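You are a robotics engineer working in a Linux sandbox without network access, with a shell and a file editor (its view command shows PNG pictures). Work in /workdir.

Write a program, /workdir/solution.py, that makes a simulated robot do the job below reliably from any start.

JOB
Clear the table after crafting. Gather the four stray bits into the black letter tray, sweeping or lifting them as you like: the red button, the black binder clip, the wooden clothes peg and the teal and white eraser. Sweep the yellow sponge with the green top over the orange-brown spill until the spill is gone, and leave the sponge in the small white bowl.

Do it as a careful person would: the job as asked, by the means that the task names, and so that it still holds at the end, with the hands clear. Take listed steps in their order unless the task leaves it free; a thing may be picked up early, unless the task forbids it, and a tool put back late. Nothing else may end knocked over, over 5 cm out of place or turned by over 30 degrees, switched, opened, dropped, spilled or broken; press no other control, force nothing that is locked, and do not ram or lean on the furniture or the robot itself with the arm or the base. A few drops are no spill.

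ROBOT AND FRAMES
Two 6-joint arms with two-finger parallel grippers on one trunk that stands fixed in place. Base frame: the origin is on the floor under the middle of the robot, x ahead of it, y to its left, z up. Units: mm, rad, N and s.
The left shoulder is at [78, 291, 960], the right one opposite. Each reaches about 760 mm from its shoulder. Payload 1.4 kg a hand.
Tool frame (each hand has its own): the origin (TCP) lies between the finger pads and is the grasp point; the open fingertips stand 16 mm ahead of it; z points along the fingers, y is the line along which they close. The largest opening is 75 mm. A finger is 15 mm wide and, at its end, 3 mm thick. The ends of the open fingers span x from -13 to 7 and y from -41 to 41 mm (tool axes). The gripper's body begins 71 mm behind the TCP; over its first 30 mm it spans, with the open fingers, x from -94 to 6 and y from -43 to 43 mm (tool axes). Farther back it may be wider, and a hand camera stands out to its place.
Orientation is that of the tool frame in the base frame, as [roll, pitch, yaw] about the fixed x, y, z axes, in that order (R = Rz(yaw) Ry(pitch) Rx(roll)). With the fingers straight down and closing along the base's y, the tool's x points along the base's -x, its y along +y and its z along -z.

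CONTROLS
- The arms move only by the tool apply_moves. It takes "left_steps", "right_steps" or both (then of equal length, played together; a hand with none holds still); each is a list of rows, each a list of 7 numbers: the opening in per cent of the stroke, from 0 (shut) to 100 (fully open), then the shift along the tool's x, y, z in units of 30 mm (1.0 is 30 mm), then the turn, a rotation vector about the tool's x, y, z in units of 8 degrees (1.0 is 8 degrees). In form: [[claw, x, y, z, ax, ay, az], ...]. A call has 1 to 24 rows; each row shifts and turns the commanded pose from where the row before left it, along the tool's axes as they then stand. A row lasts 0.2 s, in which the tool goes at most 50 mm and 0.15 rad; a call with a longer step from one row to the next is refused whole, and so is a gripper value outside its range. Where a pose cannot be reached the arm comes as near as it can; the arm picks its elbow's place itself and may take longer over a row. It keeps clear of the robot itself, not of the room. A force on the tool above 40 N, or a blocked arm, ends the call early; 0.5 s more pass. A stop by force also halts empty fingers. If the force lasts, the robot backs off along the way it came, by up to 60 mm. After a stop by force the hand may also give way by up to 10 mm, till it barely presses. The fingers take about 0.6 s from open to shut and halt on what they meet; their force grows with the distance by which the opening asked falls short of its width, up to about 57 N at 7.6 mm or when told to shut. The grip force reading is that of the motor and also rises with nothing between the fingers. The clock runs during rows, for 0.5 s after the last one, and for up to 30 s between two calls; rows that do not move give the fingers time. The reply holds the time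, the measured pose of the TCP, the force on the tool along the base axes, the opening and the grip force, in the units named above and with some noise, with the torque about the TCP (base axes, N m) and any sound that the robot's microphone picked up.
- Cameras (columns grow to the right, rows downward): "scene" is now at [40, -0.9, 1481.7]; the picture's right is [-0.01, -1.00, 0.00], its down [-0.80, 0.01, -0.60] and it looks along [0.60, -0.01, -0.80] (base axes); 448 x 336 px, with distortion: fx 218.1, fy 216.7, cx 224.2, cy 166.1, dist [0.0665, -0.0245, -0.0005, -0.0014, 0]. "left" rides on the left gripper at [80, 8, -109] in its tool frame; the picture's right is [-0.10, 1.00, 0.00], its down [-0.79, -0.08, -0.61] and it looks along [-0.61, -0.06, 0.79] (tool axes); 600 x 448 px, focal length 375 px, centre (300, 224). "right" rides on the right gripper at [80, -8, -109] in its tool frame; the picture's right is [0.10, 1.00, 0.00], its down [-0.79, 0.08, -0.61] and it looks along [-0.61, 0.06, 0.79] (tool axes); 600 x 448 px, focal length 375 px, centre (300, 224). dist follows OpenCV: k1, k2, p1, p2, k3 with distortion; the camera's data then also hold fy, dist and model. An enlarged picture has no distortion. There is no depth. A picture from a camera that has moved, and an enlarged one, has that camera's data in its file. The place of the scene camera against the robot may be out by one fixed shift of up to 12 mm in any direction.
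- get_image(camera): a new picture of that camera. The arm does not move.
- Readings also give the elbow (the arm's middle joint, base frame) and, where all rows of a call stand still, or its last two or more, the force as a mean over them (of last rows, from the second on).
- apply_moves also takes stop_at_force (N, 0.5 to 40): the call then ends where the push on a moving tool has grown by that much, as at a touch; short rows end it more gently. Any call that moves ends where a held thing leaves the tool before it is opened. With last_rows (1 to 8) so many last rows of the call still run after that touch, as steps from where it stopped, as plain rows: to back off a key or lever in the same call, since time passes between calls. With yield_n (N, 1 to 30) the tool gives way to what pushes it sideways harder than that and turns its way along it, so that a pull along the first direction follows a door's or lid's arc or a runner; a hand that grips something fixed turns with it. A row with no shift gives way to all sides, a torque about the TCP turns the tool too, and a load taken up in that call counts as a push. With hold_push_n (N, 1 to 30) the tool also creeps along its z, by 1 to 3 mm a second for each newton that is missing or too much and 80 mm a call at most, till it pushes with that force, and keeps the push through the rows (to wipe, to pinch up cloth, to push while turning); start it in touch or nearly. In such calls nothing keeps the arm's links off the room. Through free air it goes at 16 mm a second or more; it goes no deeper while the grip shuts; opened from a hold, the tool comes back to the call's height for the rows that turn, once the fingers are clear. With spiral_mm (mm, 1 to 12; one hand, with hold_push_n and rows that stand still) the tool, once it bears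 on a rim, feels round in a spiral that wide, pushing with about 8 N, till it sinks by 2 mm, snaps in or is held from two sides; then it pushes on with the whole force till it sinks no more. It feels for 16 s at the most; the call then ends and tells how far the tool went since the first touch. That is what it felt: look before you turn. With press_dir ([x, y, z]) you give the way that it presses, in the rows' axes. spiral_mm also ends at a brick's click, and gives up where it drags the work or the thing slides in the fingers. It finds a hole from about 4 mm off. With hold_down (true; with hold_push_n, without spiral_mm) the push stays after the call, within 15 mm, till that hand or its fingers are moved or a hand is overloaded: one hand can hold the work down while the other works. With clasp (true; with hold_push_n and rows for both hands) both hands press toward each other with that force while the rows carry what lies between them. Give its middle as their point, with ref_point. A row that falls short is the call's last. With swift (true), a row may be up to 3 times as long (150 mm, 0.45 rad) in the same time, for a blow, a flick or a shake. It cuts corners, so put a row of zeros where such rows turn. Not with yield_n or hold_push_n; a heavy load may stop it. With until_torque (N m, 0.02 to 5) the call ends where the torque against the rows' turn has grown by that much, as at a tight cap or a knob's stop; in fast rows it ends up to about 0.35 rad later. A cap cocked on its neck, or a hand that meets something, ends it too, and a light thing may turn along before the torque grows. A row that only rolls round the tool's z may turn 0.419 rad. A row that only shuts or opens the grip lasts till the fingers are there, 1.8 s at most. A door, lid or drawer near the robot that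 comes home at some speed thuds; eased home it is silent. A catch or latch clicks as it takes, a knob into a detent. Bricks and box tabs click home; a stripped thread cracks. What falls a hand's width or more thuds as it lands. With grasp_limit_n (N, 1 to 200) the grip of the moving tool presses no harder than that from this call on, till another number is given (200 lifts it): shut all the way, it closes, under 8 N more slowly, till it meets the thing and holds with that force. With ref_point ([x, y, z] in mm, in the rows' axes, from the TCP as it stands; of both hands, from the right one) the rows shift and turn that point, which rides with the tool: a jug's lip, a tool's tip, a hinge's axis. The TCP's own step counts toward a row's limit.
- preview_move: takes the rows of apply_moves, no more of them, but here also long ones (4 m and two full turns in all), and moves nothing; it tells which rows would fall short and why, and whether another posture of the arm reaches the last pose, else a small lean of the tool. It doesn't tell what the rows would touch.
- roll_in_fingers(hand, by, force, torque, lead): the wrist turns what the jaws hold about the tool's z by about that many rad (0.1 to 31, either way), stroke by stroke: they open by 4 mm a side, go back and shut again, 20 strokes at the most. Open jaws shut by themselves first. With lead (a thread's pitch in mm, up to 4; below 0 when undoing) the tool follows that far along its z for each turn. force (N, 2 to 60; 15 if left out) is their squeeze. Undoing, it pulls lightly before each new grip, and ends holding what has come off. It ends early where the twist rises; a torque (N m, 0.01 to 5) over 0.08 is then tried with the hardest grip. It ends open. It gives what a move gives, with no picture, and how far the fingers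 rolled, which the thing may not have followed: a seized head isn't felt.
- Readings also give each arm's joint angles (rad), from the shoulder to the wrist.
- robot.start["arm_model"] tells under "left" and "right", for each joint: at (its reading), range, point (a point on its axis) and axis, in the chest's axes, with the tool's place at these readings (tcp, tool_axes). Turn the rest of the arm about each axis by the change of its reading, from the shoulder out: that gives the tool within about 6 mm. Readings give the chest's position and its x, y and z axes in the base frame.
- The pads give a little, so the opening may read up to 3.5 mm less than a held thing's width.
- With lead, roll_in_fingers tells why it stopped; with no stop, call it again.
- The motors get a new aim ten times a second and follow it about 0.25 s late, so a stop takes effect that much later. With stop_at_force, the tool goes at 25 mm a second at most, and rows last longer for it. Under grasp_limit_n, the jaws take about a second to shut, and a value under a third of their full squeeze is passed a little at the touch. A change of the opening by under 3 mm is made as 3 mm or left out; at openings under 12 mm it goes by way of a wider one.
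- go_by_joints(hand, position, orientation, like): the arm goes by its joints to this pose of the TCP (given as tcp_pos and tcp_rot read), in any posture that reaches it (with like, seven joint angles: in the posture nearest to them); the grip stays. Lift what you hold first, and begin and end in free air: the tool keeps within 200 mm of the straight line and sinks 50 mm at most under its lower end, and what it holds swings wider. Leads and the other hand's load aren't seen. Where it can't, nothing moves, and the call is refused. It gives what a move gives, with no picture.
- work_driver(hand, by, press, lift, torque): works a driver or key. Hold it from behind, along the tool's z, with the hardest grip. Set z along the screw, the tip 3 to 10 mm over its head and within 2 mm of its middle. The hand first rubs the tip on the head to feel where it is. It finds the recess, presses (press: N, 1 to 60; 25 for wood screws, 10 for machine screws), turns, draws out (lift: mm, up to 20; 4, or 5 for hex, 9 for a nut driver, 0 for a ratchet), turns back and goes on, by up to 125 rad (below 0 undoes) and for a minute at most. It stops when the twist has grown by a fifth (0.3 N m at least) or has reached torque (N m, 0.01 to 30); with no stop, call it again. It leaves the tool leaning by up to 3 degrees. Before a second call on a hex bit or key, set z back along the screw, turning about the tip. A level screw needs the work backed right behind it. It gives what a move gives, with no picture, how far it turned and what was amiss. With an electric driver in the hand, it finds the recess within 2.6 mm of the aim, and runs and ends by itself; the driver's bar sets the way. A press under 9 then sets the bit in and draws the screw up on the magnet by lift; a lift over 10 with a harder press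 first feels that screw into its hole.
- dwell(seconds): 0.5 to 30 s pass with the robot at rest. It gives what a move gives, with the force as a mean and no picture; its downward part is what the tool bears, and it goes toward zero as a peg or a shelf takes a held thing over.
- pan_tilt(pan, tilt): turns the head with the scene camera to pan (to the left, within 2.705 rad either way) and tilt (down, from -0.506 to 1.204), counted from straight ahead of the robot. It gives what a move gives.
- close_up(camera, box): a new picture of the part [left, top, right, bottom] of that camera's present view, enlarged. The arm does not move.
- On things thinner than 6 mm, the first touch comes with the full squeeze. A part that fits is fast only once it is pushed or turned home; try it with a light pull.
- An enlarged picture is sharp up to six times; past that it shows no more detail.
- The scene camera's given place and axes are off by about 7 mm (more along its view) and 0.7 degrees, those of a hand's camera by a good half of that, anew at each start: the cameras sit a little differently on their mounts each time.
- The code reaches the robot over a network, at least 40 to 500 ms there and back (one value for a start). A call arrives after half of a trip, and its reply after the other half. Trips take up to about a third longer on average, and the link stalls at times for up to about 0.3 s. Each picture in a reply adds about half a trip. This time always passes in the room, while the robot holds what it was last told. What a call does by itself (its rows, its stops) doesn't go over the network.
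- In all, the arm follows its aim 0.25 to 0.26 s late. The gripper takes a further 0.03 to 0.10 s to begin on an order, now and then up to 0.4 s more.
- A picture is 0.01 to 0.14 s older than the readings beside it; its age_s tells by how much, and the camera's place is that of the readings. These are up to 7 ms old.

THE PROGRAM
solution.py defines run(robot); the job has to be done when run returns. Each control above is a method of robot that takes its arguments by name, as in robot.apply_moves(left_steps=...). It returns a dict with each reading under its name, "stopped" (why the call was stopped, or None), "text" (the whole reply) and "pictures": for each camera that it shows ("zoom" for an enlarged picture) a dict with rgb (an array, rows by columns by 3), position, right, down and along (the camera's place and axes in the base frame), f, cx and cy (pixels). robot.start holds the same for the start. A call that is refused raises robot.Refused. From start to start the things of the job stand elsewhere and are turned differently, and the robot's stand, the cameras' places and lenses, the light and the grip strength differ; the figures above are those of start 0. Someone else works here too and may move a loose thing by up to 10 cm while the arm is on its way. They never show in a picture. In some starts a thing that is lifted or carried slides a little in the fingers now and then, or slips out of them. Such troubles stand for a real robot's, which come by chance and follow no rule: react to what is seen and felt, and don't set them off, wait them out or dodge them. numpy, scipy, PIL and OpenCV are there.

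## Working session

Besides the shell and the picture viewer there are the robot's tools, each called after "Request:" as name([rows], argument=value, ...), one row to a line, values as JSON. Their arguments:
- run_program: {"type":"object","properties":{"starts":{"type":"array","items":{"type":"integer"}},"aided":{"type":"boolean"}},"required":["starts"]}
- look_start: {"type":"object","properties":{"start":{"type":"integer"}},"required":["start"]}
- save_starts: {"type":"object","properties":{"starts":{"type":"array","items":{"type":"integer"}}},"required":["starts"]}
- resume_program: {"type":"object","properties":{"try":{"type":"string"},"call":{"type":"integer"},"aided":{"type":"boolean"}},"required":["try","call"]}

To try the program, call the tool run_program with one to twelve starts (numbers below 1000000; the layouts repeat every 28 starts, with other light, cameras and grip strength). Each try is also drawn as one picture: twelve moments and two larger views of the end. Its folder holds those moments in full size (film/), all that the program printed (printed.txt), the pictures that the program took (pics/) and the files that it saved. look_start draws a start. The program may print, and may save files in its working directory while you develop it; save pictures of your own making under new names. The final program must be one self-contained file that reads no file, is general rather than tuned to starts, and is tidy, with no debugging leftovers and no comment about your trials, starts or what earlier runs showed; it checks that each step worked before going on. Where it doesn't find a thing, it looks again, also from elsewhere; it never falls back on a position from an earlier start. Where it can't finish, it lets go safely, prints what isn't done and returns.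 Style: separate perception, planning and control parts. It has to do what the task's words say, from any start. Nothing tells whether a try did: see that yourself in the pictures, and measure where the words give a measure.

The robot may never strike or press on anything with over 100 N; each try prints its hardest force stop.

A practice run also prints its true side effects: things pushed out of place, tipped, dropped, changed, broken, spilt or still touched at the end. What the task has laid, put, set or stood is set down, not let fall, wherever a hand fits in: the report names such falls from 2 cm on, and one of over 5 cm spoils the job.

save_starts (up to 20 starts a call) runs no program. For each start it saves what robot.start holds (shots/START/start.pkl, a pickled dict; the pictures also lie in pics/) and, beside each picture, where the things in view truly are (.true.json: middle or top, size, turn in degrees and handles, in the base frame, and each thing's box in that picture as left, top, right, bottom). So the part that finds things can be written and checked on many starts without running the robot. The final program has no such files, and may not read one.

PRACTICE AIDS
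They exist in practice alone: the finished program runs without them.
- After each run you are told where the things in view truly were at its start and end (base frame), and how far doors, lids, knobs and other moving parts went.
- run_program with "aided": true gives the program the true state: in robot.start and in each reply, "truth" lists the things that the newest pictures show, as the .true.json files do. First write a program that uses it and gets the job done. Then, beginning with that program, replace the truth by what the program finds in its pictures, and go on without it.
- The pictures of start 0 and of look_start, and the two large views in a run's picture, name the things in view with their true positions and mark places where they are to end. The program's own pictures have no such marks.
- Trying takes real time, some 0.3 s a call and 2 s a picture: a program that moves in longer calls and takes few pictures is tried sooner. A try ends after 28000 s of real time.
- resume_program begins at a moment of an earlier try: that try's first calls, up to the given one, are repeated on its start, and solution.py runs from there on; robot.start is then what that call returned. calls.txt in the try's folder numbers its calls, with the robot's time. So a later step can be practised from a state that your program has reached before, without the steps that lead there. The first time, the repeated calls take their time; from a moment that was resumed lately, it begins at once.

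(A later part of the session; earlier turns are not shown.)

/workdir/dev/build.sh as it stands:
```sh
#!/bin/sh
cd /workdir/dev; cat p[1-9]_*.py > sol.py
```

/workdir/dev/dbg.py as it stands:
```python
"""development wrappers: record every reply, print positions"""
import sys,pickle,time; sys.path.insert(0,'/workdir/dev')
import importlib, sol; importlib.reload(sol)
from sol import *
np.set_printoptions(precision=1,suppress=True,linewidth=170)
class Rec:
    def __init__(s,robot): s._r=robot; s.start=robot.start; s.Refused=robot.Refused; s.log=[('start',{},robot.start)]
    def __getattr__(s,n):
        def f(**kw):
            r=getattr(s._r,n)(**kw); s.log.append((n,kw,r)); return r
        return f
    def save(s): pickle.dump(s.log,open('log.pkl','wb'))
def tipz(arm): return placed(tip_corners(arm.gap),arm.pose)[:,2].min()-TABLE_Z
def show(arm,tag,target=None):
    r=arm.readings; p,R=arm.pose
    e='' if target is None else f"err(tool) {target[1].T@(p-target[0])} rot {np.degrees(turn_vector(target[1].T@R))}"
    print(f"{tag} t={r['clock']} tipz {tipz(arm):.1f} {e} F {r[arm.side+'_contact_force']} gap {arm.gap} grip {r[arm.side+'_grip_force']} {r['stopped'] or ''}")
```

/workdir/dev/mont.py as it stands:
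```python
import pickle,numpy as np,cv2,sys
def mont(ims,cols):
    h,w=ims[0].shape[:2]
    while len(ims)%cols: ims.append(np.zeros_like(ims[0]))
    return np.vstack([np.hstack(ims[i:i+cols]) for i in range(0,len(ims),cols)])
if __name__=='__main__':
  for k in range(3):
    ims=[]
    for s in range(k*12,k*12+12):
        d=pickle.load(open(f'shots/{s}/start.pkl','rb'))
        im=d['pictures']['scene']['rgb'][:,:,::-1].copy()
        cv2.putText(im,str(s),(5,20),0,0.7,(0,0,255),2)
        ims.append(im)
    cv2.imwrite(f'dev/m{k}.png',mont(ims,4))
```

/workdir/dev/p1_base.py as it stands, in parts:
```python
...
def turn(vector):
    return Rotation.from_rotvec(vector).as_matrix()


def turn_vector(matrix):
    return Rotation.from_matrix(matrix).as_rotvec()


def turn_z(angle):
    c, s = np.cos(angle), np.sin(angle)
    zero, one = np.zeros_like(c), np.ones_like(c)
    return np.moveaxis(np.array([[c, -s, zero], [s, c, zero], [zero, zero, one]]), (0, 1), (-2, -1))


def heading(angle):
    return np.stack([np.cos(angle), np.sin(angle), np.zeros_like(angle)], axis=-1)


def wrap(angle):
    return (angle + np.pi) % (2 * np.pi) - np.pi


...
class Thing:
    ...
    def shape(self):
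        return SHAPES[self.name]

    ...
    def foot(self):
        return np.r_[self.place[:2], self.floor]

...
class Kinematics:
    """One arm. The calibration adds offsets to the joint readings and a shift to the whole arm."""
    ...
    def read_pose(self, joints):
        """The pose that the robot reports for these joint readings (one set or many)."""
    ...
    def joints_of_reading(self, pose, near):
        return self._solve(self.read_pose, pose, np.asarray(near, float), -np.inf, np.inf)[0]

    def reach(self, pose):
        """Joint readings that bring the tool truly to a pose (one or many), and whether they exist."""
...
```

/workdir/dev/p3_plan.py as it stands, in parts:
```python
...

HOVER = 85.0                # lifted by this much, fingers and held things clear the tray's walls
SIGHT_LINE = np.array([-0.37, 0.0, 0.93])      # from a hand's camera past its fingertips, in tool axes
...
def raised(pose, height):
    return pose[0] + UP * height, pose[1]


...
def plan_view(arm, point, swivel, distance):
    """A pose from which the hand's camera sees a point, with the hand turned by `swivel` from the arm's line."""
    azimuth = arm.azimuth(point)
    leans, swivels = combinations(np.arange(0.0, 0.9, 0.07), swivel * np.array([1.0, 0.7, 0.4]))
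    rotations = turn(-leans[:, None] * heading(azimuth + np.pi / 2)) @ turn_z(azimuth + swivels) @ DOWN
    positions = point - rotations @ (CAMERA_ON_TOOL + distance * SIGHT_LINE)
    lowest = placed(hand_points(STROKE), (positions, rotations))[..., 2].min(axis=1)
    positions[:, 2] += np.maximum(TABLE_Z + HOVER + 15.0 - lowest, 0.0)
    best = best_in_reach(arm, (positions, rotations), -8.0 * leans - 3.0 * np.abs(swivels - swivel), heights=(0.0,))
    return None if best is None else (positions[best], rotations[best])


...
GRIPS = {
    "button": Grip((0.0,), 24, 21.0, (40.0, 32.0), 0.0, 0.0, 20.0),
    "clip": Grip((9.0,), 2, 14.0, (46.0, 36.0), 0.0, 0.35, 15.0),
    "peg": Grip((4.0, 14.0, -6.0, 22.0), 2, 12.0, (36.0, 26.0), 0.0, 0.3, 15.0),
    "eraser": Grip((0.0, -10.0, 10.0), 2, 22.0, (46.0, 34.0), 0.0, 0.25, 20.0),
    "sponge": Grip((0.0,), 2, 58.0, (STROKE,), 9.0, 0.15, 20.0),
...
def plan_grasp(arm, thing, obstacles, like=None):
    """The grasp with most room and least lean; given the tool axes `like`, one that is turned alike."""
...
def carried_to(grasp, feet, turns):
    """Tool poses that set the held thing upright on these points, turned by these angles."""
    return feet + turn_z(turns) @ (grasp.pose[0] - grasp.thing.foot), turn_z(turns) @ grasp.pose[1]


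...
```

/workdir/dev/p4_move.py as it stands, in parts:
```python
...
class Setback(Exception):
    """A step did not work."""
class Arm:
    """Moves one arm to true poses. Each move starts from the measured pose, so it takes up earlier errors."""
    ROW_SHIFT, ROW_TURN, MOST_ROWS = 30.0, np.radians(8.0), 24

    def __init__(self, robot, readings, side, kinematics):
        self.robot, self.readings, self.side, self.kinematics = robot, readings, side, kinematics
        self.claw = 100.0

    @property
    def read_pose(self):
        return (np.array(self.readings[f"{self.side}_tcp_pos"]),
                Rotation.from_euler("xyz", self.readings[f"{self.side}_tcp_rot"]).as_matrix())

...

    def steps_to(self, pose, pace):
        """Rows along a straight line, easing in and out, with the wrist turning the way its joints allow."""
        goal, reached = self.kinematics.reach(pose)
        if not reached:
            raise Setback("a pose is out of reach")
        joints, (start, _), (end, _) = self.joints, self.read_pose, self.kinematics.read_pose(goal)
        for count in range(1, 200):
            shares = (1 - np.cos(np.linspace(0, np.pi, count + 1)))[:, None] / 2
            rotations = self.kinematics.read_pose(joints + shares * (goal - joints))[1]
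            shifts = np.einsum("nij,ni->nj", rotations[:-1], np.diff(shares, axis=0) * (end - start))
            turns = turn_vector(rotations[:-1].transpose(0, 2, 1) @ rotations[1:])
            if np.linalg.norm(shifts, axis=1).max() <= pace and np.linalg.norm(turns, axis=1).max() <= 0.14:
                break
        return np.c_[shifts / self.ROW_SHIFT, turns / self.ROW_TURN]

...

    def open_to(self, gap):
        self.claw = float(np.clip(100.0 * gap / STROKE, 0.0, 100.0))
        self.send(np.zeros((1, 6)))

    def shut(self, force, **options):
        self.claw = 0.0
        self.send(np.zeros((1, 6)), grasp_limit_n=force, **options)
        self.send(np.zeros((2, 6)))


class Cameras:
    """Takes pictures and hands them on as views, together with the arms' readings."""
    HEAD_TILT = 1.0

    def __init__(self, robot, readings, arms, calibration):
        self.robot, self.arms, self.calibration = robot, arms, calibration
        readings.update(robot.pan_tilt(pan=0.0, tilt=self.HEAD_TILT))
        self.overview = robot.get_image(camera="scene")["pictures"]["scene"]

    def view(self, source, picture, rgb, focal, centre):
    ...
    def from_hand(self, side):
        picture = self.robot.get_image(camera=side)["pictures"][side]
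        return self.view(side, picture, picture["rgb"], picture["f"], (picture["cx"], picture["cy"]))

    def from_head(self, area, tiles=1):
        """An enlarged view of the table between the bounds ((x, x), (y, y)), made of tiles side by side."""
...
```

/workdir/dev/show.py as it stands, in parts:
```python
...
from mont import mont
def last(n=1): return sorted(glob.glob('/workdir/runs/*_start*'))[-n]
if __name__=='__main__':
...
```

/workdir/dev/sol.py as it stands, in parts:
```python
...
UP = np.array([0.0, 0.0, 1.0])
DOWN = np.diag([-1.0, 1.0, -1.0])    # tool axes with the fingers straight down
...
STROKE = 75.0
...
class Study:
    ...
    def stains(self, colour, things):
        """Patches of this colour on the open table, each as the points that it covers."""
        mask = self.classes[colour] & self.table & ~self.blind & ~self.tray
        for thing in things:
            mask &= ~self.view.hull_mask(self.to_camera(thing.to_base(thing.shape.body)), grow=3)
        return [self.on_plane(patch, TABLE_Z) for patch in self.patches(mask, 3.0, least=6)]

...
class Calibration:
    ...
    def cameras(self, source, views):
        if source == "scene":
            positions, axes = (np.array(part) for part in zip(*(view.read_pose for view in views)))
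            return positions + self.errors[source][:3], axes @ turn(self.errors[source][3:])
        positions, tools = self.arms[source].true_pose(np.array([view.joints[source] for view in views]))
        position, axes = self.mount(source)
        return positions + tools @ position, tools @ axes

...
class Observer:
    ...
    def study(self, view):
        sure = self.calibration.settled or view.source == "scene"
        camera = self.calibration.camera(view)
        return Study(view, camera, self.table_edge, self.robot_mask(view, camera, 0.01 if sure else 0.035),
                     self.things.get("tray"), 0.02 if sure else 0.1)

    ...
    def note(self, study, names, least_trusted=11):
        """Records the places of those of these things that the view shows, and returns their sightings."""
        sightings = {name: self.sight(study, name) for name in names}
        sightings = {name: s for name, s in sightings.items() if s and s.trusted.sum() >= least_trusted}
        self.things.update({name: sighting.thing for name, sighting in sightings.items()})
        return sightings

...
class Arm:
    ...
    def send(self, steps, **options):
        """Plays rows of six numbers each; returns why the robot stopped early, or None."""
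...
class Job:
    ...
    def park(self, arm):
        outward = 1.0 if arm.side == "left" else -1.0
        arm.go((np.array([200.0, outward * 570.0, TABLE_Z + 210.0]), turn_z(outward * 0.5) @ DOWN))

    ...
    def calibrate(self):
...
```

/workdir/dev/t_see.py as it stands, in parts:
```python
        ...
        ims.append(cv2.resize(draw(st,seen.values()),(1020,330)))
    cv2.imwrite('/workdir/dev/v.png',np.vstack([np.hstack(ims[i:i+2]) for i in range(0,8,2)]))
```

```bash
cd /workdir; grep -v '^left_\|^right_\|^clock' runs/009_start0/printed.txt | head -42 | cut -c1-230; sed -n '38,60p' runs/009_start0/calls.txt | cut -c1-150
```

```text
{'tray': array([488.1,   4.6,   0. ]), 'button': array([379.2, 281.5,   0.5]), 'clip': array([483.5, 328.8,   4.9]), 'peg': array([569. , 185.8,   2.6]), 'eraser': array([444.2, 253.8,   1.9]), 'sponge': array([ 426.6, -351.5,    
button h85.0 t=91.3 tipz 83.8 err(tool) [1.2 0.7 1.1] rot [-0.   0.5  0.1] F [-4.5, 1.3, 0.6] gap 40.2 grip 0.1 
   seen {'button': (array([-0.5, -1.4,  4.9]), np.float64(0.1), np.int64(24))}
button h35 t=92.9 tipz 41.9 err(tool) [-2.2 -2.6 -7.2] rot [ 0.7 -0.3 -0.6] F [2.9, 1.2, 1.3] gap 40.2 grip 0.1 
   seen {'button': (array([-0.6, -0.6, -0.6]), np.float64(0.1), np.int64(24))}
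   room 16.0 40.0 [  0.   0. -57.]
  h16 t=94.9 tipz 13.9 err(tool) [-1.6  0.3  2.1] rot [ 0.  -0.1 -0.4] F [-0.1, -0.4, 2.5] gap 40.2 grip 0.0 
  h6 t=95.8 tipz 5.4 err(tool) [1.2 0.4 0.4] rot [-0.4  0.1  0.3] F [-0.9, 1.0, 3.0] gap 40.2 grip 0.0 
  push t=97.3 tipz -2.5 err(tool) [1.4 0.5 2.3] rot [-0.5  0.1  0.3] F [-0.4, 1.0, 2.4] gap 40.2 grip 0.5 
  shut t=100.8 tipz -2.7 err(tool) [1.6 3.3 2.5] rot [-0.9  0.2  0.5] F [2.5, 1.5, 3.9] gap 21.1 grip 16.6 
  up t=102.7 tipz 71.8  F [0.7, 0.3, -2.5] gap 21.1 grip 17.3 
  over t=107.9 tipz 11.5 err(tool) [-0.   0.8 -1.1] rot [ 0.2 -0.1  0.2] F [-6.5, 5.1, 0.7] gap 21.1 grip 17.4 
  push t=109.4 tipz 2.0 err(tool) [ 1.5 -0.8 -1.7] rot [ 0.3 -0.1  0.2] F [-0.5, 1.1, 2.1] gap 21.1 grip 16.3 
  open t=110.6 tipz 2.4 err(tool) [ 2.   0.  -2.2] rot [0.2 0.3 0.2] F [2.1, -0.9, 3.4] gap 39.8 grip 0.0 
   placed [468.1 -15.4   5.1]
clip h85.0 t=116.8 tipz 93.7 err(tool) [ 3.8  1.  -9. ] rot [0.6 0.2 0. ] F [-7.2, -1.7, -1.3] gap 46.0 grip 0.1 
   seen {'clip': (array([-2.8,  1.9,  0. ]), np.float64(0.5), np.int64(24))}
clip h35 t=118.4 tipz 41.3 err(tool) [-0.7 -0.8 -6.7] rot [0.8 0.2 0.3] F [1.5, 0.8, 1.4] gap 46.0 grip 0.0 
   seen {'clip': (array([-0.8, -1.1,  0. ]), np.float64(0.5), np.int64(23))}
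   room 24.8 46.0 [  0.   0. -57.]
  h16 t=120.4 tipz 15.4 err(tool) [-2.  -3.8  0.5] rot [0.1 0.2 0.2] F [0.4, -0.5, 2.5] gap 46.0 grip 0.0 
  h6 t=121.5 tipz 5.6 err(tool) [-0.2  1.   0.3] rot [-0.2  0.2  0. ] F [0.1, -0.3, 2.7] gap 46.0 grip 0.1 
  stop t=123.4 tipz -0.7 err(tool) [-1.2  3.6  0.4] rot [-0.7 -0.1 -0.5] F [2.5, 1.4, -1.0] gap 46.0 grip 0.0 stopped in row 6 (left hand): the force on the tool changed by as much as was asked; the commanded pose now lies on the 
  shut t=127.3 tipz -0.5 err(tool) [-0.8  4.4  0.2] rot [-0.9 -0.2 -0.4] F [-2.7, 0.1, -0.8] gap 21.4 grip 10.1 
  up t=129.2 tipz 77.3  F [-3.7, -1.2, -3.1] gap 21.4 grip 10.4 
  over t=141.5 tipz 12.6 err(tool) [ 0.1 -0.5 -0.1] rot [0.  0.1 0.1] F [4.9, -3.3, 0.2] gap 21.4 grip 9.6 
  stop t=142.8 tipz 12.4 err(tool) [ 0.  -0.5 -9.9] rot [0.  0.1 0.1] F [-1.0, 0.9, 0.9] gap 21.4 grip 9.8 stopped in row 3 (left hand): the force on the tool changed by as much as was asked; the commanded pose now lies on the row
  open t=143.9 tipz 12.2 err(tool) [ 0.1 -0.4 -9.9] rot [0.  0.2 0.2] F [-0.5, 0.4, -0.6] gap 46.4 grip 0.0 
   placed [488.1  44.6   7.3]
peg h85.0 t=151.4 tipz 83.7 err(tool) [-0.4 -3.   1.4] rot [0.4 0.3 0.5] F [-3.3, 0.5, -1.3] gap 37.4 grip 0.1 
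   seen {'peg': (array([0.4, 2.3, 0. ]), np.float64(0.3), np.int64(13))}
peg h35 t=153.1 tipz 45.2 err(tool) [-6.8  1.8 -8.8] rot [-0.2 -1.1  0. ] F [-1.6, 0.1, 0.9] gap 37.4 grip 0.1 
   seen {'peg': (array([-0.3, -0.1,  0. ]), np.float64(0.4), np.int64(24))}
   room 17.0 36.0 [ 14.4  -8.8 -54.5]
  h16 t=155.4 tipz 20.3 err(tool) [-2.2  0.5 -3.9] rot [-0.2 -0.7 -0.1] F [-1.1, -0.1, 2.0] gap 37.4 grip 0.0 
  h6 t=156.5 tipz 1.9 err(tool) [ 4.3 -0.5  2.9] rot [ 0.2  0.8 -0.2] F [-11.3, 1.3, 1.9] gap 37.4 grip 0.0 
  push t=158.0 tipz -3.6 err(tool) [ 2.7 -1.5  2.9] rot [ 0.2  1.2 -0.2] F [-9.2, 1.9, 2.2] gap 37.4 grip 0.0 
  shut t=161.8 tipz -3.9 err(tool) [-2.5  1.5  4.8] rot [-0.4  0.3 -0.3] F [-7.2, 1.1, 1.6] gap 12.9 grip 14.5 
  up t=163.7 tipz 60.1  F [8.7, -2.0, -2.2] gap 12.9 grip 15.2 
  over t=168.2 tipz 20.4 err(tool) [-9.4 -1.5 -9. ] rot [ 0.2 -1.9  0. ] F [0.7, -0.4, 1.9] gap 12.9 grip 14.6 
  push t=169.7 tipz 7.4 err(tool) [-7.3 -1.2 -6.5] rot [ 0.1 -1.1  0. ] F [-3.9, 2.3, 0.7] gap 12.9 grip 13.9 
  open t=170.8 tipz 7.5 err(tool) [-7.3 -1.  -6.6] rot [ 0.1 -1.1  0. ] F [-2.2, 1.5, 1.9] gap 35.9 grip 0.1 
38 85.7 s close_up
39 86.0 s close_up
40 86.2 s close_up
41 88.0 s apply_moves
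42 91.3 s apply_moves
43 91.5 s get_image
44 92.9 s apply_moves
45 93.1 s get_image
46 94.9 s apply_moves
47 95.8 s apply_moves
48 97.3 s apply_moves
49 99.7 s apply_moves
50 100.8 s apply_moves
51 102.7 s apply_moves
52 102.9 s get_image
53 106.0 s apply_moves
54 107.9 s apply_moves
55 109.4 s apply_moves
56 110.6 s apply_moves
57 112.5 s apply_moves
58 113.7 s apply_moves
59 116.8 s apply_moves
60 117.0 s get_image
```

View /workdir/runs/009_start0/film.png

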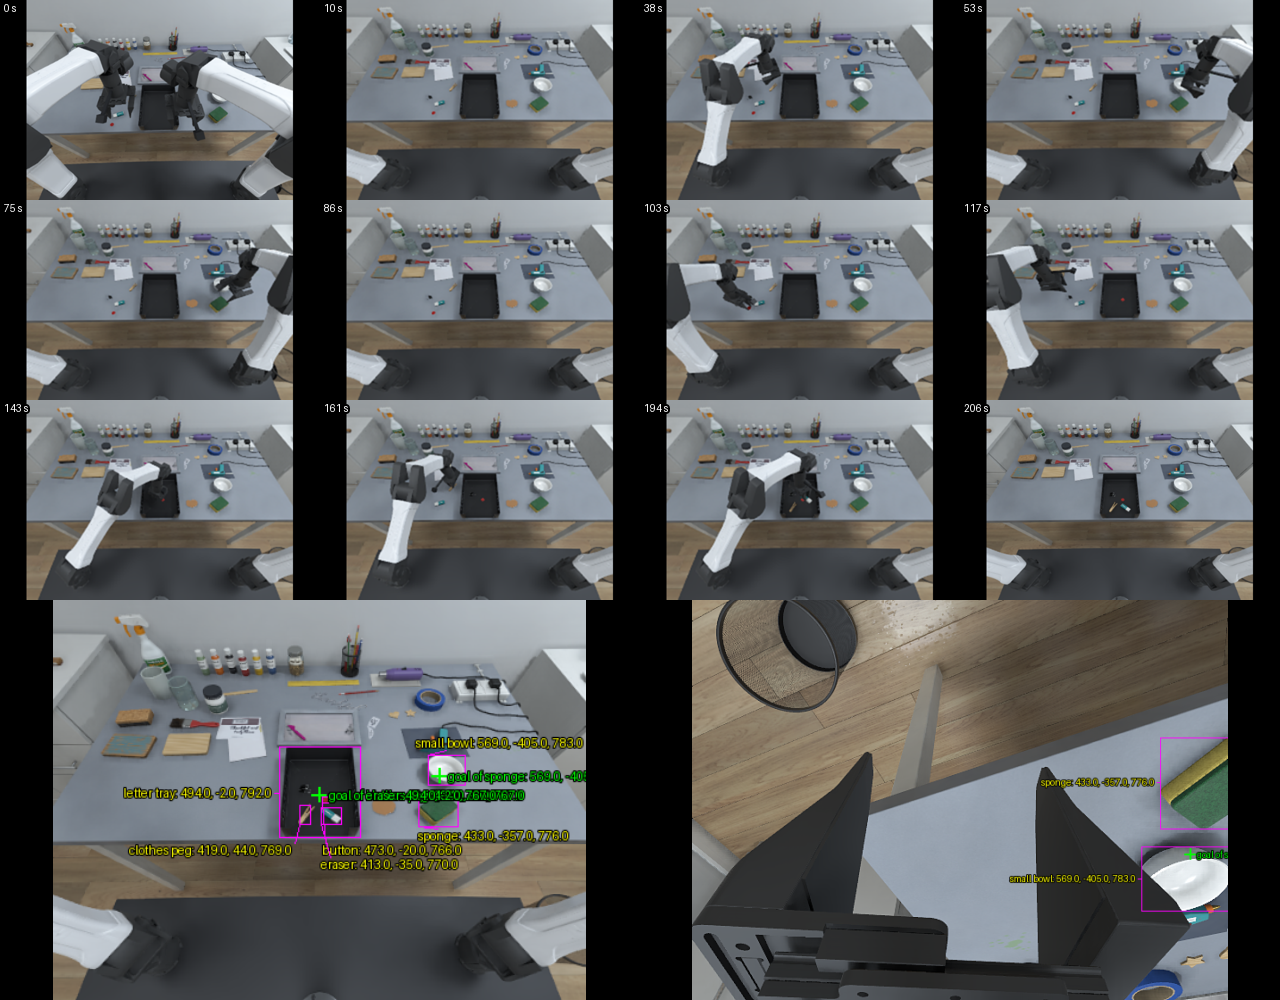

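```bash
cd /workdir/dev && cat > lag.py <<'E'
from dbg import *
L=pickle.load(open(sys.argv[1]+'/log.pkl','rb')); side=sys.argv[2]
K=Kinematics(L[0][2],side)
def rp(r): return np.array(r[side+'_tcp_pos']),Rotation.from_euler('xyz',r[side+'_tcp_rot']).as_matrix()
p,R=rp(L[0][2]); q=K.joints_of_reading((p,R),K.home); qc=q
np.set_printoptions(precision=0,suppress=True,linewidth=200)
for i,(n,kw,r) in enumerate(L):
    if n!='apply_moves': continue
    rows=kw.get(side+'_steps')
    if rows is None and not(L[i-1][1].get(side+'_steps') or L[i-2][1].get(side+'_steps')): continue
    for w in rows or []:
        p=p+R@(np.array(w[1:4])*30); R=R@turn(np.array(w[4:])*np.radians(8))
    q1=K.joints_of_reading(rp(r),np.array(r[side+'_joint angles'])[K.USED]); qc1=K.joints_of_reading((p,R),q1)
    print(i,r['clock'],len(rows or []),'dcmd',(qc1-qc)*1000,'lag',(qc1-q1)*1000,[k for k in kw if 'steps' not in k] or '','STOP' if r['stopped'] else '')
    q,qc=q1,qc1
    if i>int(sys.argv[3]): break
E
python lag.py ../runs/009_start0 left 68
```

```text
3 5.6 16 dcmd [-1511.    72.    98.  -164.     9. -1009.] lag [-0.  3. -0.  2. -1.  1.]  
4 9.8 0 dcmd [-0. -0.  0.  0.  0. -0.] lag [ 3.  1.  4.  1. -1.  2.]  
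8 14.5 13 dcmd [1045.   -7.  172. -164.   -5. 1687.] lag [  8.  15. -13.   2.   4.  14.]  
10 20.8 24 dcmd [  222.   573.  -824.    69.    17. -2165.] lag [ 6. 12. -8. -0.  0. -2.]  
11 22.5 5 dcmd [   6.   14.  -14.  -14.   -1. -178.] lag [ 5. 12. -9.  5.  0. -5.]  
13 26.9 15 dcmd [ -86. -202.  517. -156.   18. 1190.] lag [ -6. -17.  11. -10.  -1.   5.]  
15 31.2 15 dcmd [-198. -335.  496. -177.  -34. 1108.] lag [ -2. -13.   8.  -2.  -3.   8.]  
17 37.9 24 dcmd [  319.   579.  -991.   277.     5. -2076.] lag [ 5. 11.  1. -1. -2. -8.]  
18 39.6 5 dcmd [  11.   26.  -46.   10.   -2. -173.] lag [ 5.  8. -0.  2. -3. -5.]  
20 44.1 15 dcmd [-160. -480.  529.  105.   -5. 1119.] lag [ -6. -11.   1.   7.  -5.  10.]  
22 48.4 14 dcmd [-1160.  -198.   190.     5.     1.  -522.] lag [-2.  7. -1. -1. -2. -6.]  
23 52.7 0 dcmd [ 0. -0. -0.  0.  0.  0.] lag [-2.  6.  0. -1. -2. -6.]  
41 88.0 1 dcmd [ 0. -0. -0.  0.  0.  0.] lag [ 1.  4.  6. -3. -1.  1.]  
42 91.3 13 dcmd [ 969.   70.  368. -439.   -0. 1762.] lag [ 3.  2. -4.  1.  3.  5.]  
44 92.9 2 dcmd [  10.  109.   66. -178.    9.  -92.] lag [  6.  19.   6. -13.   3.  -2.]  
46 94.9 4 dcmd [  9.  71.  20. -78.  -1. -79.] lag [10. 16.  2. -4.  1. -4.]  
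47 95.8 1 dcmd [  4.  21.   8. -27.  -2.  -2.] lag [  5.  12.   5. -10.  -2.  -4.]  
48 97.3 4 dcmd [-0.  0. -0.  0. -0. -0.] lag [ 5. -9. -1. 15. -3. -4.] ['hold_push_n'] 
49 99.7 1 dcmd [ 0. -0.  0. -0.  0.  0.] lag [ 8. -8. -3. 10. -4.  4.] ['grasp_limit_n'] 
50 100.8 2 dcmd [ 0.  0. -0.  0.  0.  0.] lag [ 7. -8. -4. 11. -4.  3.]  
51 102.7 6 dcmd [  -1. -183. -127.  310.   -0.   -1.] lag [  6. -19. -36.  45.  -5.   2.]  
53 106.0 11 dcmd [  636.   675. -1187.   501.    -9.   936.] lag [  3.  13. -42.  36.  -4.   2.]  
54 107.9 6 dcmd [   1.   44.  261. -288.   -5.    5.] lag [  2.   8. -27.  30.  -6.   6.]  
55 109.4 4 dcmd [ 0. -0.  0. -0. -0.  0.] lag [  1. -14. -23.  50.  -7.   4.] ['hold_push_n'] 
56 110.6 1 dcmd [-0. -0.  0. -0. -0.  0.] lag [  2. -11. -29.  52.   0.   4.]  
57 112.5 6 dcmd [  -2.  -39. -257.  301.    4.    1.] lag [   2.  -10. -100.   97.    2.    4.]  
58 113.7 1 dcmd [ 0.  0. -0.  0.  0. -0.] lag [   3.   -9. -101.   98.    1.    4.]  
59 116.8 12 dcmd [-736. -415.  671. -290.    2. -400.] lag [ -7. -13. -56.  70.  -3.  -5.]  
61 118.4 2 dcmd [ -13.   68.  130. -188.    4.   13.] lag [ -3.  -8. -41.  63.   0.   3.]  
63 120.4 4 dcmd [  5.  45.  32. -64.   3.  10.] lag [  3. -25. -14.  57.   4.  13.]  
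64 121.5 2 dcmd [  7.   5.  32. -35.   4.  10.] lag [  5. -27. -13.  55.   7.  16.]  
65 123.4 11 dcmd [  2.  26.  14. -44.   4.   2.] lag [  7. -10.  -9.  21.   6.   9.] ['stop_at_force'] STOP
66 126.1 1 dcmd [-0.  0. -0.  0. -0. -0.] lag [  5. -11.  -8.  16.   4.   9.] ['grasp_limit_n'] 
67 127.3 2 dcmd [-0.  0. -0.  0. -0. -0.] lag [  5. -11.  -7.  15.   4.   9.]  
68 129.2 6 dcmd [   1. -135. -136.  271.    0.    1.] lag [  6. -15. -28.  22.   5.  10.]  
70 135.1 24 dcmd [  471.   360.  -658.   273.     8. -1748.] lag [  5.  22. -48.  37.   2.  -6.]  
```

```bash
cat > /workdir/solution.py <<'E'
import sys; sys.path.insert(0,'/workdir/dev')
from dbg import *
def run(robot):
    rec=Rec(robot)
    try: go(rec)
    finally: rec.save()
def go(robot):
    job=Job(robot); arm=job.arms['left']; K=arm.kinematics
    job.park(job.arms['right'])
    cmd=[*arm.read_pose]
    def to(p,R,n):
        rows=[]; p0,R0=cmd; q0=K.joints_of_reading((p0,R0),arm.joints); q1,ok=K.reach((p,R)); assert ok
        for s in np.linspace(0,1,n+1)[1:]:
            a=p0+s*(p-p0); B=K.read_pose(q0+s*(q1-q0))[1]
            rows.append(np.r_[cmd[1].T@(a-cmd[0])/30,turn_vector(cmd[1].T@B)/np.radians(8)]); cmd[:]=a,B
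        arm.send(np.array(rows))
    def dither(amps):
        q0=K.joints_of_reading(tuple(cmd),arm.joints); rows=[]
        for k,a in enumerate(list(amps)+[0]):
            p,B=K.read_pose(q0+(-1)**k*a*np.array([.6,1,-1,.6,.5,.7]))
            rows.append(np.r_[cmd[1].T@(p-cmd[0])/30,turn_vector(cmd[1].T@B)/np.radians(8)]); cmd[:]=p,B
            rows.append(np.zeros(6))
        arm.send(np.array(rows))
    def watch(n):
        for k in range(n): arm.send(np.zeros((1 if k<3 else 6,6)))
    R=turn_z(0.7)@DOWN
    for p,n in (((420,250,900),12),((420,250,860),3),((420,250,850),2),((424,254,850),1),((520,200,870),5),((520,200,840),3),((520,200,900),3)):
        to(np.array(p,float),R,n); watch(5)
    for p,n in (((420,250,900),6),((420,250,860),3),((520,200,870),5)):
        to(np.array(p,float),R,n); dither([.02,.015,.01,.006]); watch(2)
E
```

```text
(no output)
```

Request:
run_program(starts=[1], aided=true)

```text
start 1: the program crashed; ended at 50 s after 39 calls; force stops 0; side effects: none; picture: runs/010_start1/film.png
truly, at the start (base frame, mm): button middle [503.0, 125.0, 762.0], turned 96.0 degrees; letter tray middle [477.0, -76.0, 792.0], turned -90.0 degrees; binder clip middle [455.0, 271.0, 772.0], turned 126.0 degrees; clothes peg middle [536.0, 102.0, 765.0], turned 3.0 degrees; eraser middle [375.0, 239.0, 766.0], turned 131.0 degrees; sponge middle [393.0, -370.0, 776.0]; small bowl middle [537.0, -395.0, 783.0], turned 80.0 degrees; binder clip jaw middle [443.0, 269.0, 772.0], turned to -0.0 degrees (shut 0.0, open 40.0)
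truly, at the end (base frame, mm): button middle [503.0, 125.0, 762.0], turned 96.0 degrees; letter tray middle [477.0, -76.0, 792.0], turned -90.0 degrees; binder clip middle [455.0, 271.0, 772.0], turned 126.0 degrees; clothes peg middle [536.0, 102.0, 765.0], turned 3.0 degrees; eraser middle [375.0, 239.0, 766.0], turned 131.0 degrees; sponge middle [393.0, -370.0, 776.0]; small bowl middle [537.0, -395.0, 783.0], turned 80.0 degrees; clothes peg jaw middle [540.0, 110.0, 765.0], turned to -0.0 degrees (shut 0.0, open 22.0); binder clip jaw middle [443.0, 269.0, 772.0], turned to -0.0 degrees (shut 0.0, open 40.0); white backing board middle [733.0, 218.0, 761.0], turned -77.0 degrees; spent backing paper middle [762.0, 184.0, 763.0], its own corners [[734.0, 198.0, 763.0], [732.0, 172.0, 763.0], [790.0, 174.0, 763.0], [792.0, 190.0, 763.0]], 100% lying open; printout middle [801.0, 254.0, 763.0], its own corners [[741.0, 329.0, 763.0], [744.0, 177.0, 763.0], [860.0, 179.0, 763.0], [857.0, 331.0, 761.0]], 100% lying open; bare wood plaque middle [710.0, 420.0, 766.0], turned -87.0 degrees; burnisher middle [769.0, 28.0, 772.0], turned -140.0 degrees; olive sprig transfer middle [790.0, 63.0, 767.0], its own corners [[790.0, 76.0, 767.0], [754.0, 47.0, 767.0], [823.0, 61.0, 767.0], [828.0, 80.0, 767.0]], 100% lying open; paint brush middle [815.0, 420.0, 767.0], turned 88.0 degrees
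truly, parts that move: binder clip jaw turns from 0 (shut) to 40 (open) degrees: -0 at the start, -0 to -0 on the way, -0 at the end; clothes peg jaw turns from 0 (shut) to 22 (open) degrees: -0 at the start, -0 to -0 on the way, -0 at the end
Traceback (most recent call last):
  File "solution.py", line 5, in run
    try: go(rec)
         ~~^^^^^
  File "solution.py", line 28, in go
    to(np.array(p,float),R,n); watch(5)
    ~~^^^^^^^^^^^^^^^^^^^^^^^
  File "solution.py", line 12, in to
    rows=[]; p0,R0=cmd; q0=K.joints_of_reading((p0,R0),arm.joints); q1,ok=K.reach((p,R)); assert ok
                                                                                                 ^^
AssertionError
```

```bash
cd /workdir/dev; sed -i "s/'lag',(qc1-q1)\*1000,/'lag',(qc1-q1)*1000,'mm',np.round(p-rp(r)[0],1).tolist(),/" lag.py; python lag.py $(ls -d ../runs/*_start1 | tail -1) left 100 | sed 's/dcmd \[[ -]*0\.[ -]*0\.[ -]*0\.[ -]*0\.[ -]*0\.[ -]*0\.\]//'
```

```text
4 7.8 12 dcmd [ 551.  404.  -76. -321.  -14. 1249.] lag [  1.  16. -12.  -1.  -1.   5.] mm [3.1, -1.0, -2.7]  
5 8.6 1  lag [  1.  16. -12.  -2.  -1.   5.] mm [3.1, -1.0, -2.8]  
6 9.4 1  lag [  1.  16. -12.  -2.  -1.   5.] mm [3.1, -1.0, -2.8]  
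7 10.2 1  lag [  1.  15. -12.  -2.  -1.   5.] mm [3.0, -0.9, -2.8]  
8 12.0 6  lag [  1.  15. -11.  -2.  -1.   5.] mm [2.9, -0.9, -2.8]  
9 13.8 6  lag [  1.  15. -10.  -3.  -1.   5.] mm [2.8, -0.9, -2.9]  
10 15.1 3 dcmd [  -0.   42.   99. -142.   -0.    0.] lag [ 2. 12.  4. -2. -1.  5.] mm [-1.8, -0.8, -5.0]  
11 15.9 1  lag [ 1. 13.  3. -2. -1.  5.] mm [-1.7, -0.7, -5.1]  
12 16.7 1  lag [ 1. 13.  3. -2. -1.  5.] mm [-1.7, -0.7, -5.0]  
13 17.5 1  lag [ 1. 13.  2. -2. -1.  5.] mm [-1.6, -0.7, -5.0]  
14 19.3 6  lag [ 1. 13.  3. -2. -2.  4.] mm [-1.5, -0.7, -4.9]  
15 21.1 6  lag [ 1. 13.  2. -2. -2.  4.] mm [-1.5, -0.7, -4.8]  
16 22.1 2 dcmd [ -0.  14.  21. -34.  -0.   0.] lag [ 0. 14.  4. -4. -2.  4.] mm [-2.0, -0.4, -5.7]  
17 23.0 1  lag [ 0. 14.  4. -4. -2.  4.] mm [-2.0, -0.4, -5.7]  
18 23.8 1  lag [ 1. 13.  5. -4. -1.  4.] mm [-1.9, -0.4, -5.7]  
19 24.6 1  lag [ 1. 13.  5. -4. -1.  4.] mm [-1.9, -0.4, -5.6]  
20 26.4 6  lag [ 0. 14.  4. -3. -1.  4.] mm [-1.8, -0.4, -5.5]  
21 28.2 6  lag [ 0. 14.  3. -3. -1.  4.] mm [-1.7, -0.4, -5.4]  
22 29.0 1 dcmd [-11.  14. -22.   8.   0. -11.] lag [ -4.  11. -12.   3.  -1.  -2.] mm [2.3, 1.4, -1.3]  
23 29.9 1  lag [ -5.  12. -13.   4.  -2.  -2.] mm [2.2, 1.4, -1.4]  
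24 30.7 1  lag [ -5.  12. -13.   4.  -2.  -2.] mm [2.2, 1.4, -1.4]  
25 31.5 1  lag [ -5.  12. -13.   4.  -2.  -2.] mm [2.1, 1.3, -1.4]  
26 33.3 6  lag [ -4.  12. -13.   5.  -2.  -2.] mm [2.0, 1.3, -1.4]  
27 35.1 6  lag [ -4.  12. -12.   4.  -2.  -2.] mm [1.9, 1.2, -1.5]  
28 36.8 5 dcmd [ 100.  464. -899.  435.   -0.  100.] lag [  2.  30. -37.  21.   0.   7.] mm [0.7, -1.1, -4.6]  
29 37.6 1  lag [  2.  27. -32.  18.   0.   7.] mm [0.4, -0.9, -4.7]  
30 38.4 1  lag [  2.  27. -32.  18.   0.   7.] mm [0.4, -0.9, -4.7]  
31 39.2 1  lag [  2.  27. -32.  18.   0.   7.] mm [0.4, -0.9, -4.7]  
32 41.0 6  lag [  1.  26. -30.  17.   0.   7.] mm [0.3, -0.8, -4.7]  
33 42.8 6  lag [  1.  28. -32.  19.  -0.   7.] mm [0.3, -0.8, -4.7]  
34 44.0 3 dcmd [   0.   -1.  121. -120.    0.   -0.] lag [ 1. 20. -9.  3. -0.  6.] mm [-0.8, -0.5, -6.9]  
35 44.9 1  lag [ 1. 20. -9.  3.  0.  6.] mm [-0.7, -0.5, -6.7]  
36 45.7 1  lag [  1.  20. -10.   4.   0.   6.] mm [-0.6, -0.4, -6.6]  
37 46.5 1  lag [  1.  20. -11.   5.   0.   6.] mm [-0.6, -0.4, -6.5]  
38 48.3 6  lag [  1.  21. -12.   6.   0.   6.] mm [-0.5, -0.4, -6.4]  
39 50.1 6  lag [  1.  21. -13.   6.   0.   6.] mm [-0.5, -0.5, -6.3]  
```

```bash
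cd /workdir/dev && python - <<'E'
s=open('p4_move.py').read()
a=s.index('    def steps_to('); b=s.index('    def open_to(')
s=s[:a]+'''    def joints_for(self, pose):
        joints, reached = self.kinematics.reach(pose)
        if not reached:
            raise Setback("a pose is out of reach")
        return joints

    def steps(self, start, goal, pace):
        """Rows for a straight line between two postures, easing in and out; the wrist turns as its joints do."""
        line = self.kinematics.read_pose(goal)[0] - self.kinematics.read_pose(start)[0]
        for count in range(1, 200):
            shares = (1 - np.cos(np.linspace(0, np.pi, count + 1)))[:, None] / 2
            rotations = self.kinematics.read_pose(start + shares * (goal - start))[1]
            shifts = np.einsum("nij,ni->nj", rotations[:-1], np.diff(shares, axis=0) * line)
            turns = turn_vector(rotations[:-1].transpose(0, 2, 1) @ rotations[1:])
            if np.linalg.norm(shifts, axis=1).max() <= pace and np.linalg.norm(turns, axis=1).max() <= 0.14:
                break
        return np.c_[shifts / self.ROW_SHIFT, turns / self.ROW_TURN]

    def play(self, steps, **options):
        stopped = self.send(steps, **options)
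        if stopped:
            raise Setback(f"the {self.side} arm was {stopped}")

    def off(self, pose):
        return np.linalg.norm(self.pose[0] - pose[0])

    def go(self, pose, pace=45.0, within=8.0):
        goal = self.joints_for(pose)
        for _ in range(3):
            self.play(self.steps(self.joints, goal, pace))
            if self.off(pose) < within:
                break

    def settle(self, pose, within=1.5):
        """Comes down to a pose exactly. Every joint arrives from one side, so its friction lags alike each time."""
        goal = self.joints_for(pose)
        for _ in range(4):
            self.play(np.r_[self.steps(self.joints, goal - self.RUN_UP, 20.0), np.zeros((1, 6)),
                            self.steps(goal - self.RUN_UP, goal, 10.0)])
            if self.off(pose) < within:
                break

    def downward(self):
        return [float(part) for part in -self.pose[1].T @ UP]

    def touch_down(self, force, lowest):
        """Creeps down till the tool bears on something with this force; false if it got below `lowest` first."""
        while self.pose[0][2] > lowest:
            height = self.pose[0][2]
            self.play(np.zeros((5, 6)), hold_push_n=force, press_dir=self.downward())
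            if height - self.pose[0][2] < 1.5:
                return True
        return False

'''+s[b:]
s=s.replace('''    ROW_SHIFT, ROW_TURN, MOST_ROWS = 30.0, np.radians(8.0), 24
''','''    ROW_SHIFT, ROW_TURN, MOST_ROWS = 30.0, np.radians(8.0), 24
    RUN_UP = np.array([0.014, 0.035, 0.03, -0.025, 0.01, 0.018])     # more than each joint's play
''')
open('p4_move.py','w').write(s)
s=open('p3_plan.py').read()
s=s.replace("HOVER = 85.0 ","HOVER = 95.0 ").replace("HOVER + 15.0","HOVER + 5.0")
open('p3_plan.py','w').write(s)
E
sh build.sh; cat > /workdir/solution.py <<'E'
import sys; sys.path.insert(0,'/workdir/dev')
from dbg import *
def run(robot):
    rec=Rec(robot)
    try: go(rec)
    finally: rec.save()
def go(robot):
    job=Job(robot); job.calibrate(); ob=job.observer
    name='sponge'; arm=job.arms['right']; K=arm.kinematics
    obst=lambda:[t for n,t in job.things.items() if n!=name]
    g=plan_grasp(K,job.things[name],obst()); arm.open_to(g.opening)
    arm.go(raised(g.pose,HOVER)); old=job.things[name].place
    s=ob.note(ob.study(job.cameras.from_hand(arm.side)),[name]); print('seen',job.things[name].place-old)
    g=plan_grasp(K,job.things[name],obst(),like=g.pose[1])
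    arm.settle(raised(g.pose,34)); show(arm,'h34',raised(g.pose,34))
    arm.go(g.pose,10,within=3); show(arm,'h0',g.pose)
    arm.shut(GRIPS[name].force); show(arm,'shut',g.pose); g.pose=arm.pose
    arm.go(raised(g.pose,30),25); show(arm,'up'); robot.get_image(camera='right')
    c=job.spill.mean(0); tray=job.things['tray']; way=heading(tray.yaw)*np.sign(np.cos(tray.yaw))
    print('spill',c,len(job.spill))
    area=((c[0]-130,c[0]+130),(c[1]-150,c[1]+110))
    # long axis across the strokes, straight finger edge toward the tray
    yaw=np.arctan2(-g.pose[1][0,1],g.pose[1][1,1]); d=wrap(np.arctan2(way[1],way[0])+np.pi/2-yaw)
    if not K.reach(carried_to(g,c,np.array(d)))[1]: d=wrap(d+np.pi)
    print('turn',d)
    at=lambda p:carried_to(g,p,np.array(d))
    for force in (3,3,6,10):
        a,b=at(c+way*65),at(c-way*55)
        arm.go(raised(a,30)); arm.go(raised(a,8),10); print(arm.touch_down(force,a[0][2]-15)); show(arm,'touch',a)
        arm.play(arm.steps(arm.joints,arm.joints_for((np.r_[b[0][:2],arm.pose[0][2]],b[1])),15),hold_push_n=force,press_dir=arm.downward()); show(arm,'wiped',b)
        arm.go(raised(b,40),25); robot.get_image(camera='right'); arm.go(raised(at(np.array([380,-480,760.])),60))
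        st=ob.study(job.cameras.from_head(area))
        print(force,[(len(p),p.mean(0)[:2]) for p in st.stains('tinted',[t for n,t in job.things.items() if n!='sponge']) if np.linalg.norm(p.mean(0)-c)<100])
    bowl=job.things['bowl']
    for d in np.array([0,.5,-.5,1,-1,1.5,-1.5,2,-2,2.5,-2.5,3]):
        pose=carried_to(g,bowl.foot+UP*40,np.array(d))
        if K.reach(raised(pose,40))[1]: break
    else: print('no vertical reach'); return
    arm.go(raised(at(np.array([380,-480,760.])),85)); arm.go(raised(pose,40)); arm.settle(raised(pose,14)); show(arm,'over',raised(pose,14))
    for f in (3,8):
        print(arm.touch_down(f,pose[0][2]-40)); show(arm,'in bowl',pose)
    arm.open_to(STROKE); arm.go(raised(pose,40),20); robot.get_image(camera='right'); job.park(arm)
    job.cameras.from_head(((bowl.foot[0]-80,bowl.foot[0]+120),(bowl.foot[1]-120,bowl.foot[1]+80)))
E
cat > /workdir/dev/pics.py <<'E'
"""pics.py RUN|- cols width [from] : montage of the pictures in a Rec log (index list or slice)"""
import pickle,numpy as np,cv2,sys,glob
sys.path.insert(0,'/workdir/dev')
from mont import mont
run=sys.argv[1] if sys.argv[1]!='-' else sorted(glob.glob('/workdir/runs/*_start*'))[-1]
L=pickle.load(open(run+'/log.pkl','rb')); cols=int(sys.argv[2]); w=int(sys.argv[3]); h=int(w*.747)
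P=[(i,k,p) for i,e in enumerate(L) for k,p in (e[2].get('pictures') or {}).items()]
sel=sys.argv[4]
if ':' in sel:
    a,b=sel.split(':'); P=P[int(a):int(b) if b else None] if a.startswith('-') else [p for p in P if int(a)<=p[0]<=int(b or 9999)]
else: P=[p for p in P if str(p[0]) in sel.split(',')]
ims=[]
for i,k,p in P:
    im=p['rgb'][:,:,::-1]; s=min(w/im.shape[1],h/im.shape[0]); o=np.zeros((h,w,3),np.uint8)
    im=cv2.resize(im,(int(im.shape[1]*s),int(im.shape[0]*s)),interpolation=cv2.INTER_AREA if s<1 else cv2.INTER_CUBIC); o[:im.shape[0],:im.shape[1]]=im
    cv2.putText(o,f"{i} {k}",(4,16),0,0.5,(0,255,255),1); ims.append(o)
cv2.imwrite('/workdir/dev/v.png',mont(ims,cols))
E
```

```text
(no output)
```

Request:
run_program(starts=[1], aided=true)

```text
start 1: the program crashed; ended at 122 s after 67 calls; force stops 0; side effects: sponge is still touched; picture: runs/011_start1/film.png
truly, at the start (base frame, mm): button middle [503.0, 125.0, 762.0], turned 96.0 degrees; letter tray middle [477.0, -76.0, 792.0], turned -90.0 degrees; binder clip middle [455.0, 271.0, 772.0], turned 126.0 degrees; clothes peg middle [536.0, 102.0, 765.0], turned 3.0 degrees; eraser middle [375.0, 239.0, 766.0], turned 131.0 degrees; sponge middle [393.0, -370.0, 776.0]; small bowl middle [537.0, -395.0, 783.0], turned 80.0 degrees; binder clip jaw middle [443.0, 269.0, 772.0], turned to -0.0 degrees (shut 0.0, open 40.0)
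truly, at the end (base frame, mm): button middle [503.0, 125.0, 762.0], turned 96.0 degrees; letter tray middle [477.0, -76.0, 792.0], turned -90.0 degrees; binder clip middle [455.0, 271.0, 772.0], turned 126.0 degrees; clothes peg middle [536.0, 102.0, 765.0], turned 3.0 degrees; eraser middle [375.0, 239.0, 766.0], turned 131.0 degrees; sponge middle [408.0, -256.0, 793.0]; small bowl middle [537.0, -395.0, 783.0], turned 80.0 degrees; glue gun switch middle [685.0, -490.0, 792.0], slid to 0.0 (shut 0.0, open 8.0); hot glue gun middle [720.0, -455.0, 775.0], turned -90.0 degrees; glue gun trigger middle [720.0, -458.0, 775.0], slid to -0.0 (shut 0.0, open 12.0); small leaf transfer middle [782.0, -244.0, 760.0], its own corners [[746.0, -239.0, 760.0], [769.0, -255.0, 760.0], [796.0, -254.0, 760.0], [818.0, -236.0, 760.0]], 100% lying open; small leaf backing paper middle [782.0, -244.0, 760.0], its own corners [[746.0, -239.0, 760.0], [769.0, -255.0, 760.0], [796.0, -254.0, 760.0], [818.0, -236.0, 760.0]], 100% lying open; loaded glue stick middle [685.0, -523.0, 776.0], slid to 0.0 (shut 0.0, open 50.0); clothes peg jaw middle [540.0, 110.0, 765.0], turned to -0.0 degrees (shut 0.0, open 22.0); silicone glue mat middle [725.0, -470.0, 761.0], turned -88.0 degrees; binder clip jaw middle [443.0, 269.0, 772.0], turned to -0.0 degrees (shut 0.0, open 40.0)
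truly, parts that move: binder clip jaw turns from 0 (shut) to 40 (open) degrees: -0 at the start, -0 to -0 on the way, -0 at the end; clothes peg jaw turns from 0 (shut) to 22 (open) degrees: -0 at the start, -0 to -0 on the way, -0 at the end; glue gun switch slides from 0 (shut) to 8 (open) mm: 0 at the start, 0 to 0 on the way, 0 at the end; loaded glue stick slides from 0 (shut) to 50 (open) mm: 0 at the start, 0 to 0 on the way, 0 at the end; glue gun trigger slides from 0 (shut) to 12 (open) mm: -0 at the start, -0 to -0 on the way, -0 at the end
seen [ 1.   0.2 -3.1]
h34 t=91.6 tipz 42.5 err(tool) [-0.9 -0.7  0.4] rot [ 0.1 -0.3  0.1] F [0.0, -0.1, 1.9] gap 75.0 grip 0.1 
h0 t=93.4 tipz 8.9 err(tool) [-0.1  0.4  0.1] rot [ 0.1 -0.1  0.2] F [0.1, -0.8, 1.5] gap 75.0 grip 0.0 
shut t=99.6 tipz 10.0 err(tool) [ 0.3  0.7 -1.1] rot [0.1 0.3 0.2] F [1.2, 0.6, 4.1] gap 26.8 grip 14.6 
up t=101.9 tipz 40.6  F [3.5, -0.8, -2.9] gap 22.1 grip 14.9 
spill [ 454.2 -248.2  760. ] 1211
turn -3.032776910738048
True
touch t=114.8 tipz 17.7 err(tool) [-0.2  1.5 -7.7] rot [-0.3  0.3  0.2] F [-1.3, -0.5, 4.6] gap 3.8 grip 19.1 
wiped t=118.1 tipz 6.5 err(tool) [ -4.9 -55.9   2.9] rot [12.1 -0.3 -1.1] F [7.8, -0.2, 5.5] gap 3.9 grip 18.5 
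Traceback (most recent call last):
  File "solution.py", line 5, in run
    try: go(rec)
         ~~^^^^^
  File "solution.py", line 31, in go
    arm.go(raised(b,40),25); robot.get_image(camera='right'); arm.go(raised(at(np.array([380,-480,760.])),60))
                                                              ~~~~~~^^^^^^^^^^^^^^^^^^^^^^^^^^^^^^^^^^^^^^^^^^
  File "/workdir/dev/sol.py", line 890, in go
    goal = self.joints_for(pose)
  File "/workdir/dev/sol.py", line 866, in joints_for
    raise Setback("a pose is out of reach")
sol.Setback: a pose is out of reach
```

```bash
cd /workdir/dev; python pics.py - 4 440 -12:; cut -c1-200 $(ls -d ../runs/*_start1 | tail -1)/printed.txt | head -12
```

```text
seen [ 1.   0.2 -3.1]
h34 t=91.6 tipz 42.5 err(tool) [-0.9 -0.7  0.4] rot [ 0.1 -0.3  0.1] F [0.0, -0.1, 1.9] gap 75.0 grip 0.1 
h0 t=93.4 tipz 8.9 err(tool) [-0.1  0.4  0.1] rot [ 0.1 -0.1  0.2] F [0.1, -0.8, 1.5] gap 75.0 grip 0.0 
shut t=99.6 tipz 10.0 err(tool) [ 0.3  0.7 -1.1] rot [0.1 0.3 0.2] F [1.2, 0.6, 4.1] gap 26.8 grip 14.6 
up t=101.9 tipz 40.6  F [3.5, -0.8, -2.9] gap 22.1 grip 14.9 
spill [ 454.2 -248.2  760. ] 1211
turn -3.032776910738048
True
touch t=114.8 tipz 17.7 err(tool) [-0.2  1.5 -7.7] rot [-0.3  0.3  0.2] F [-1.3, -0.5, 4.6] gap 3.8 grip 19.1 
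wiped t=118.1 tipz 6.5 err(tool) [ -4.9 -55.9   2.9] rot [12.1 -0.3 -1.1] F [7.8, -0.2, 5.5] gap 3.9 grip 18.5 
Traceback (most recent call last):
```

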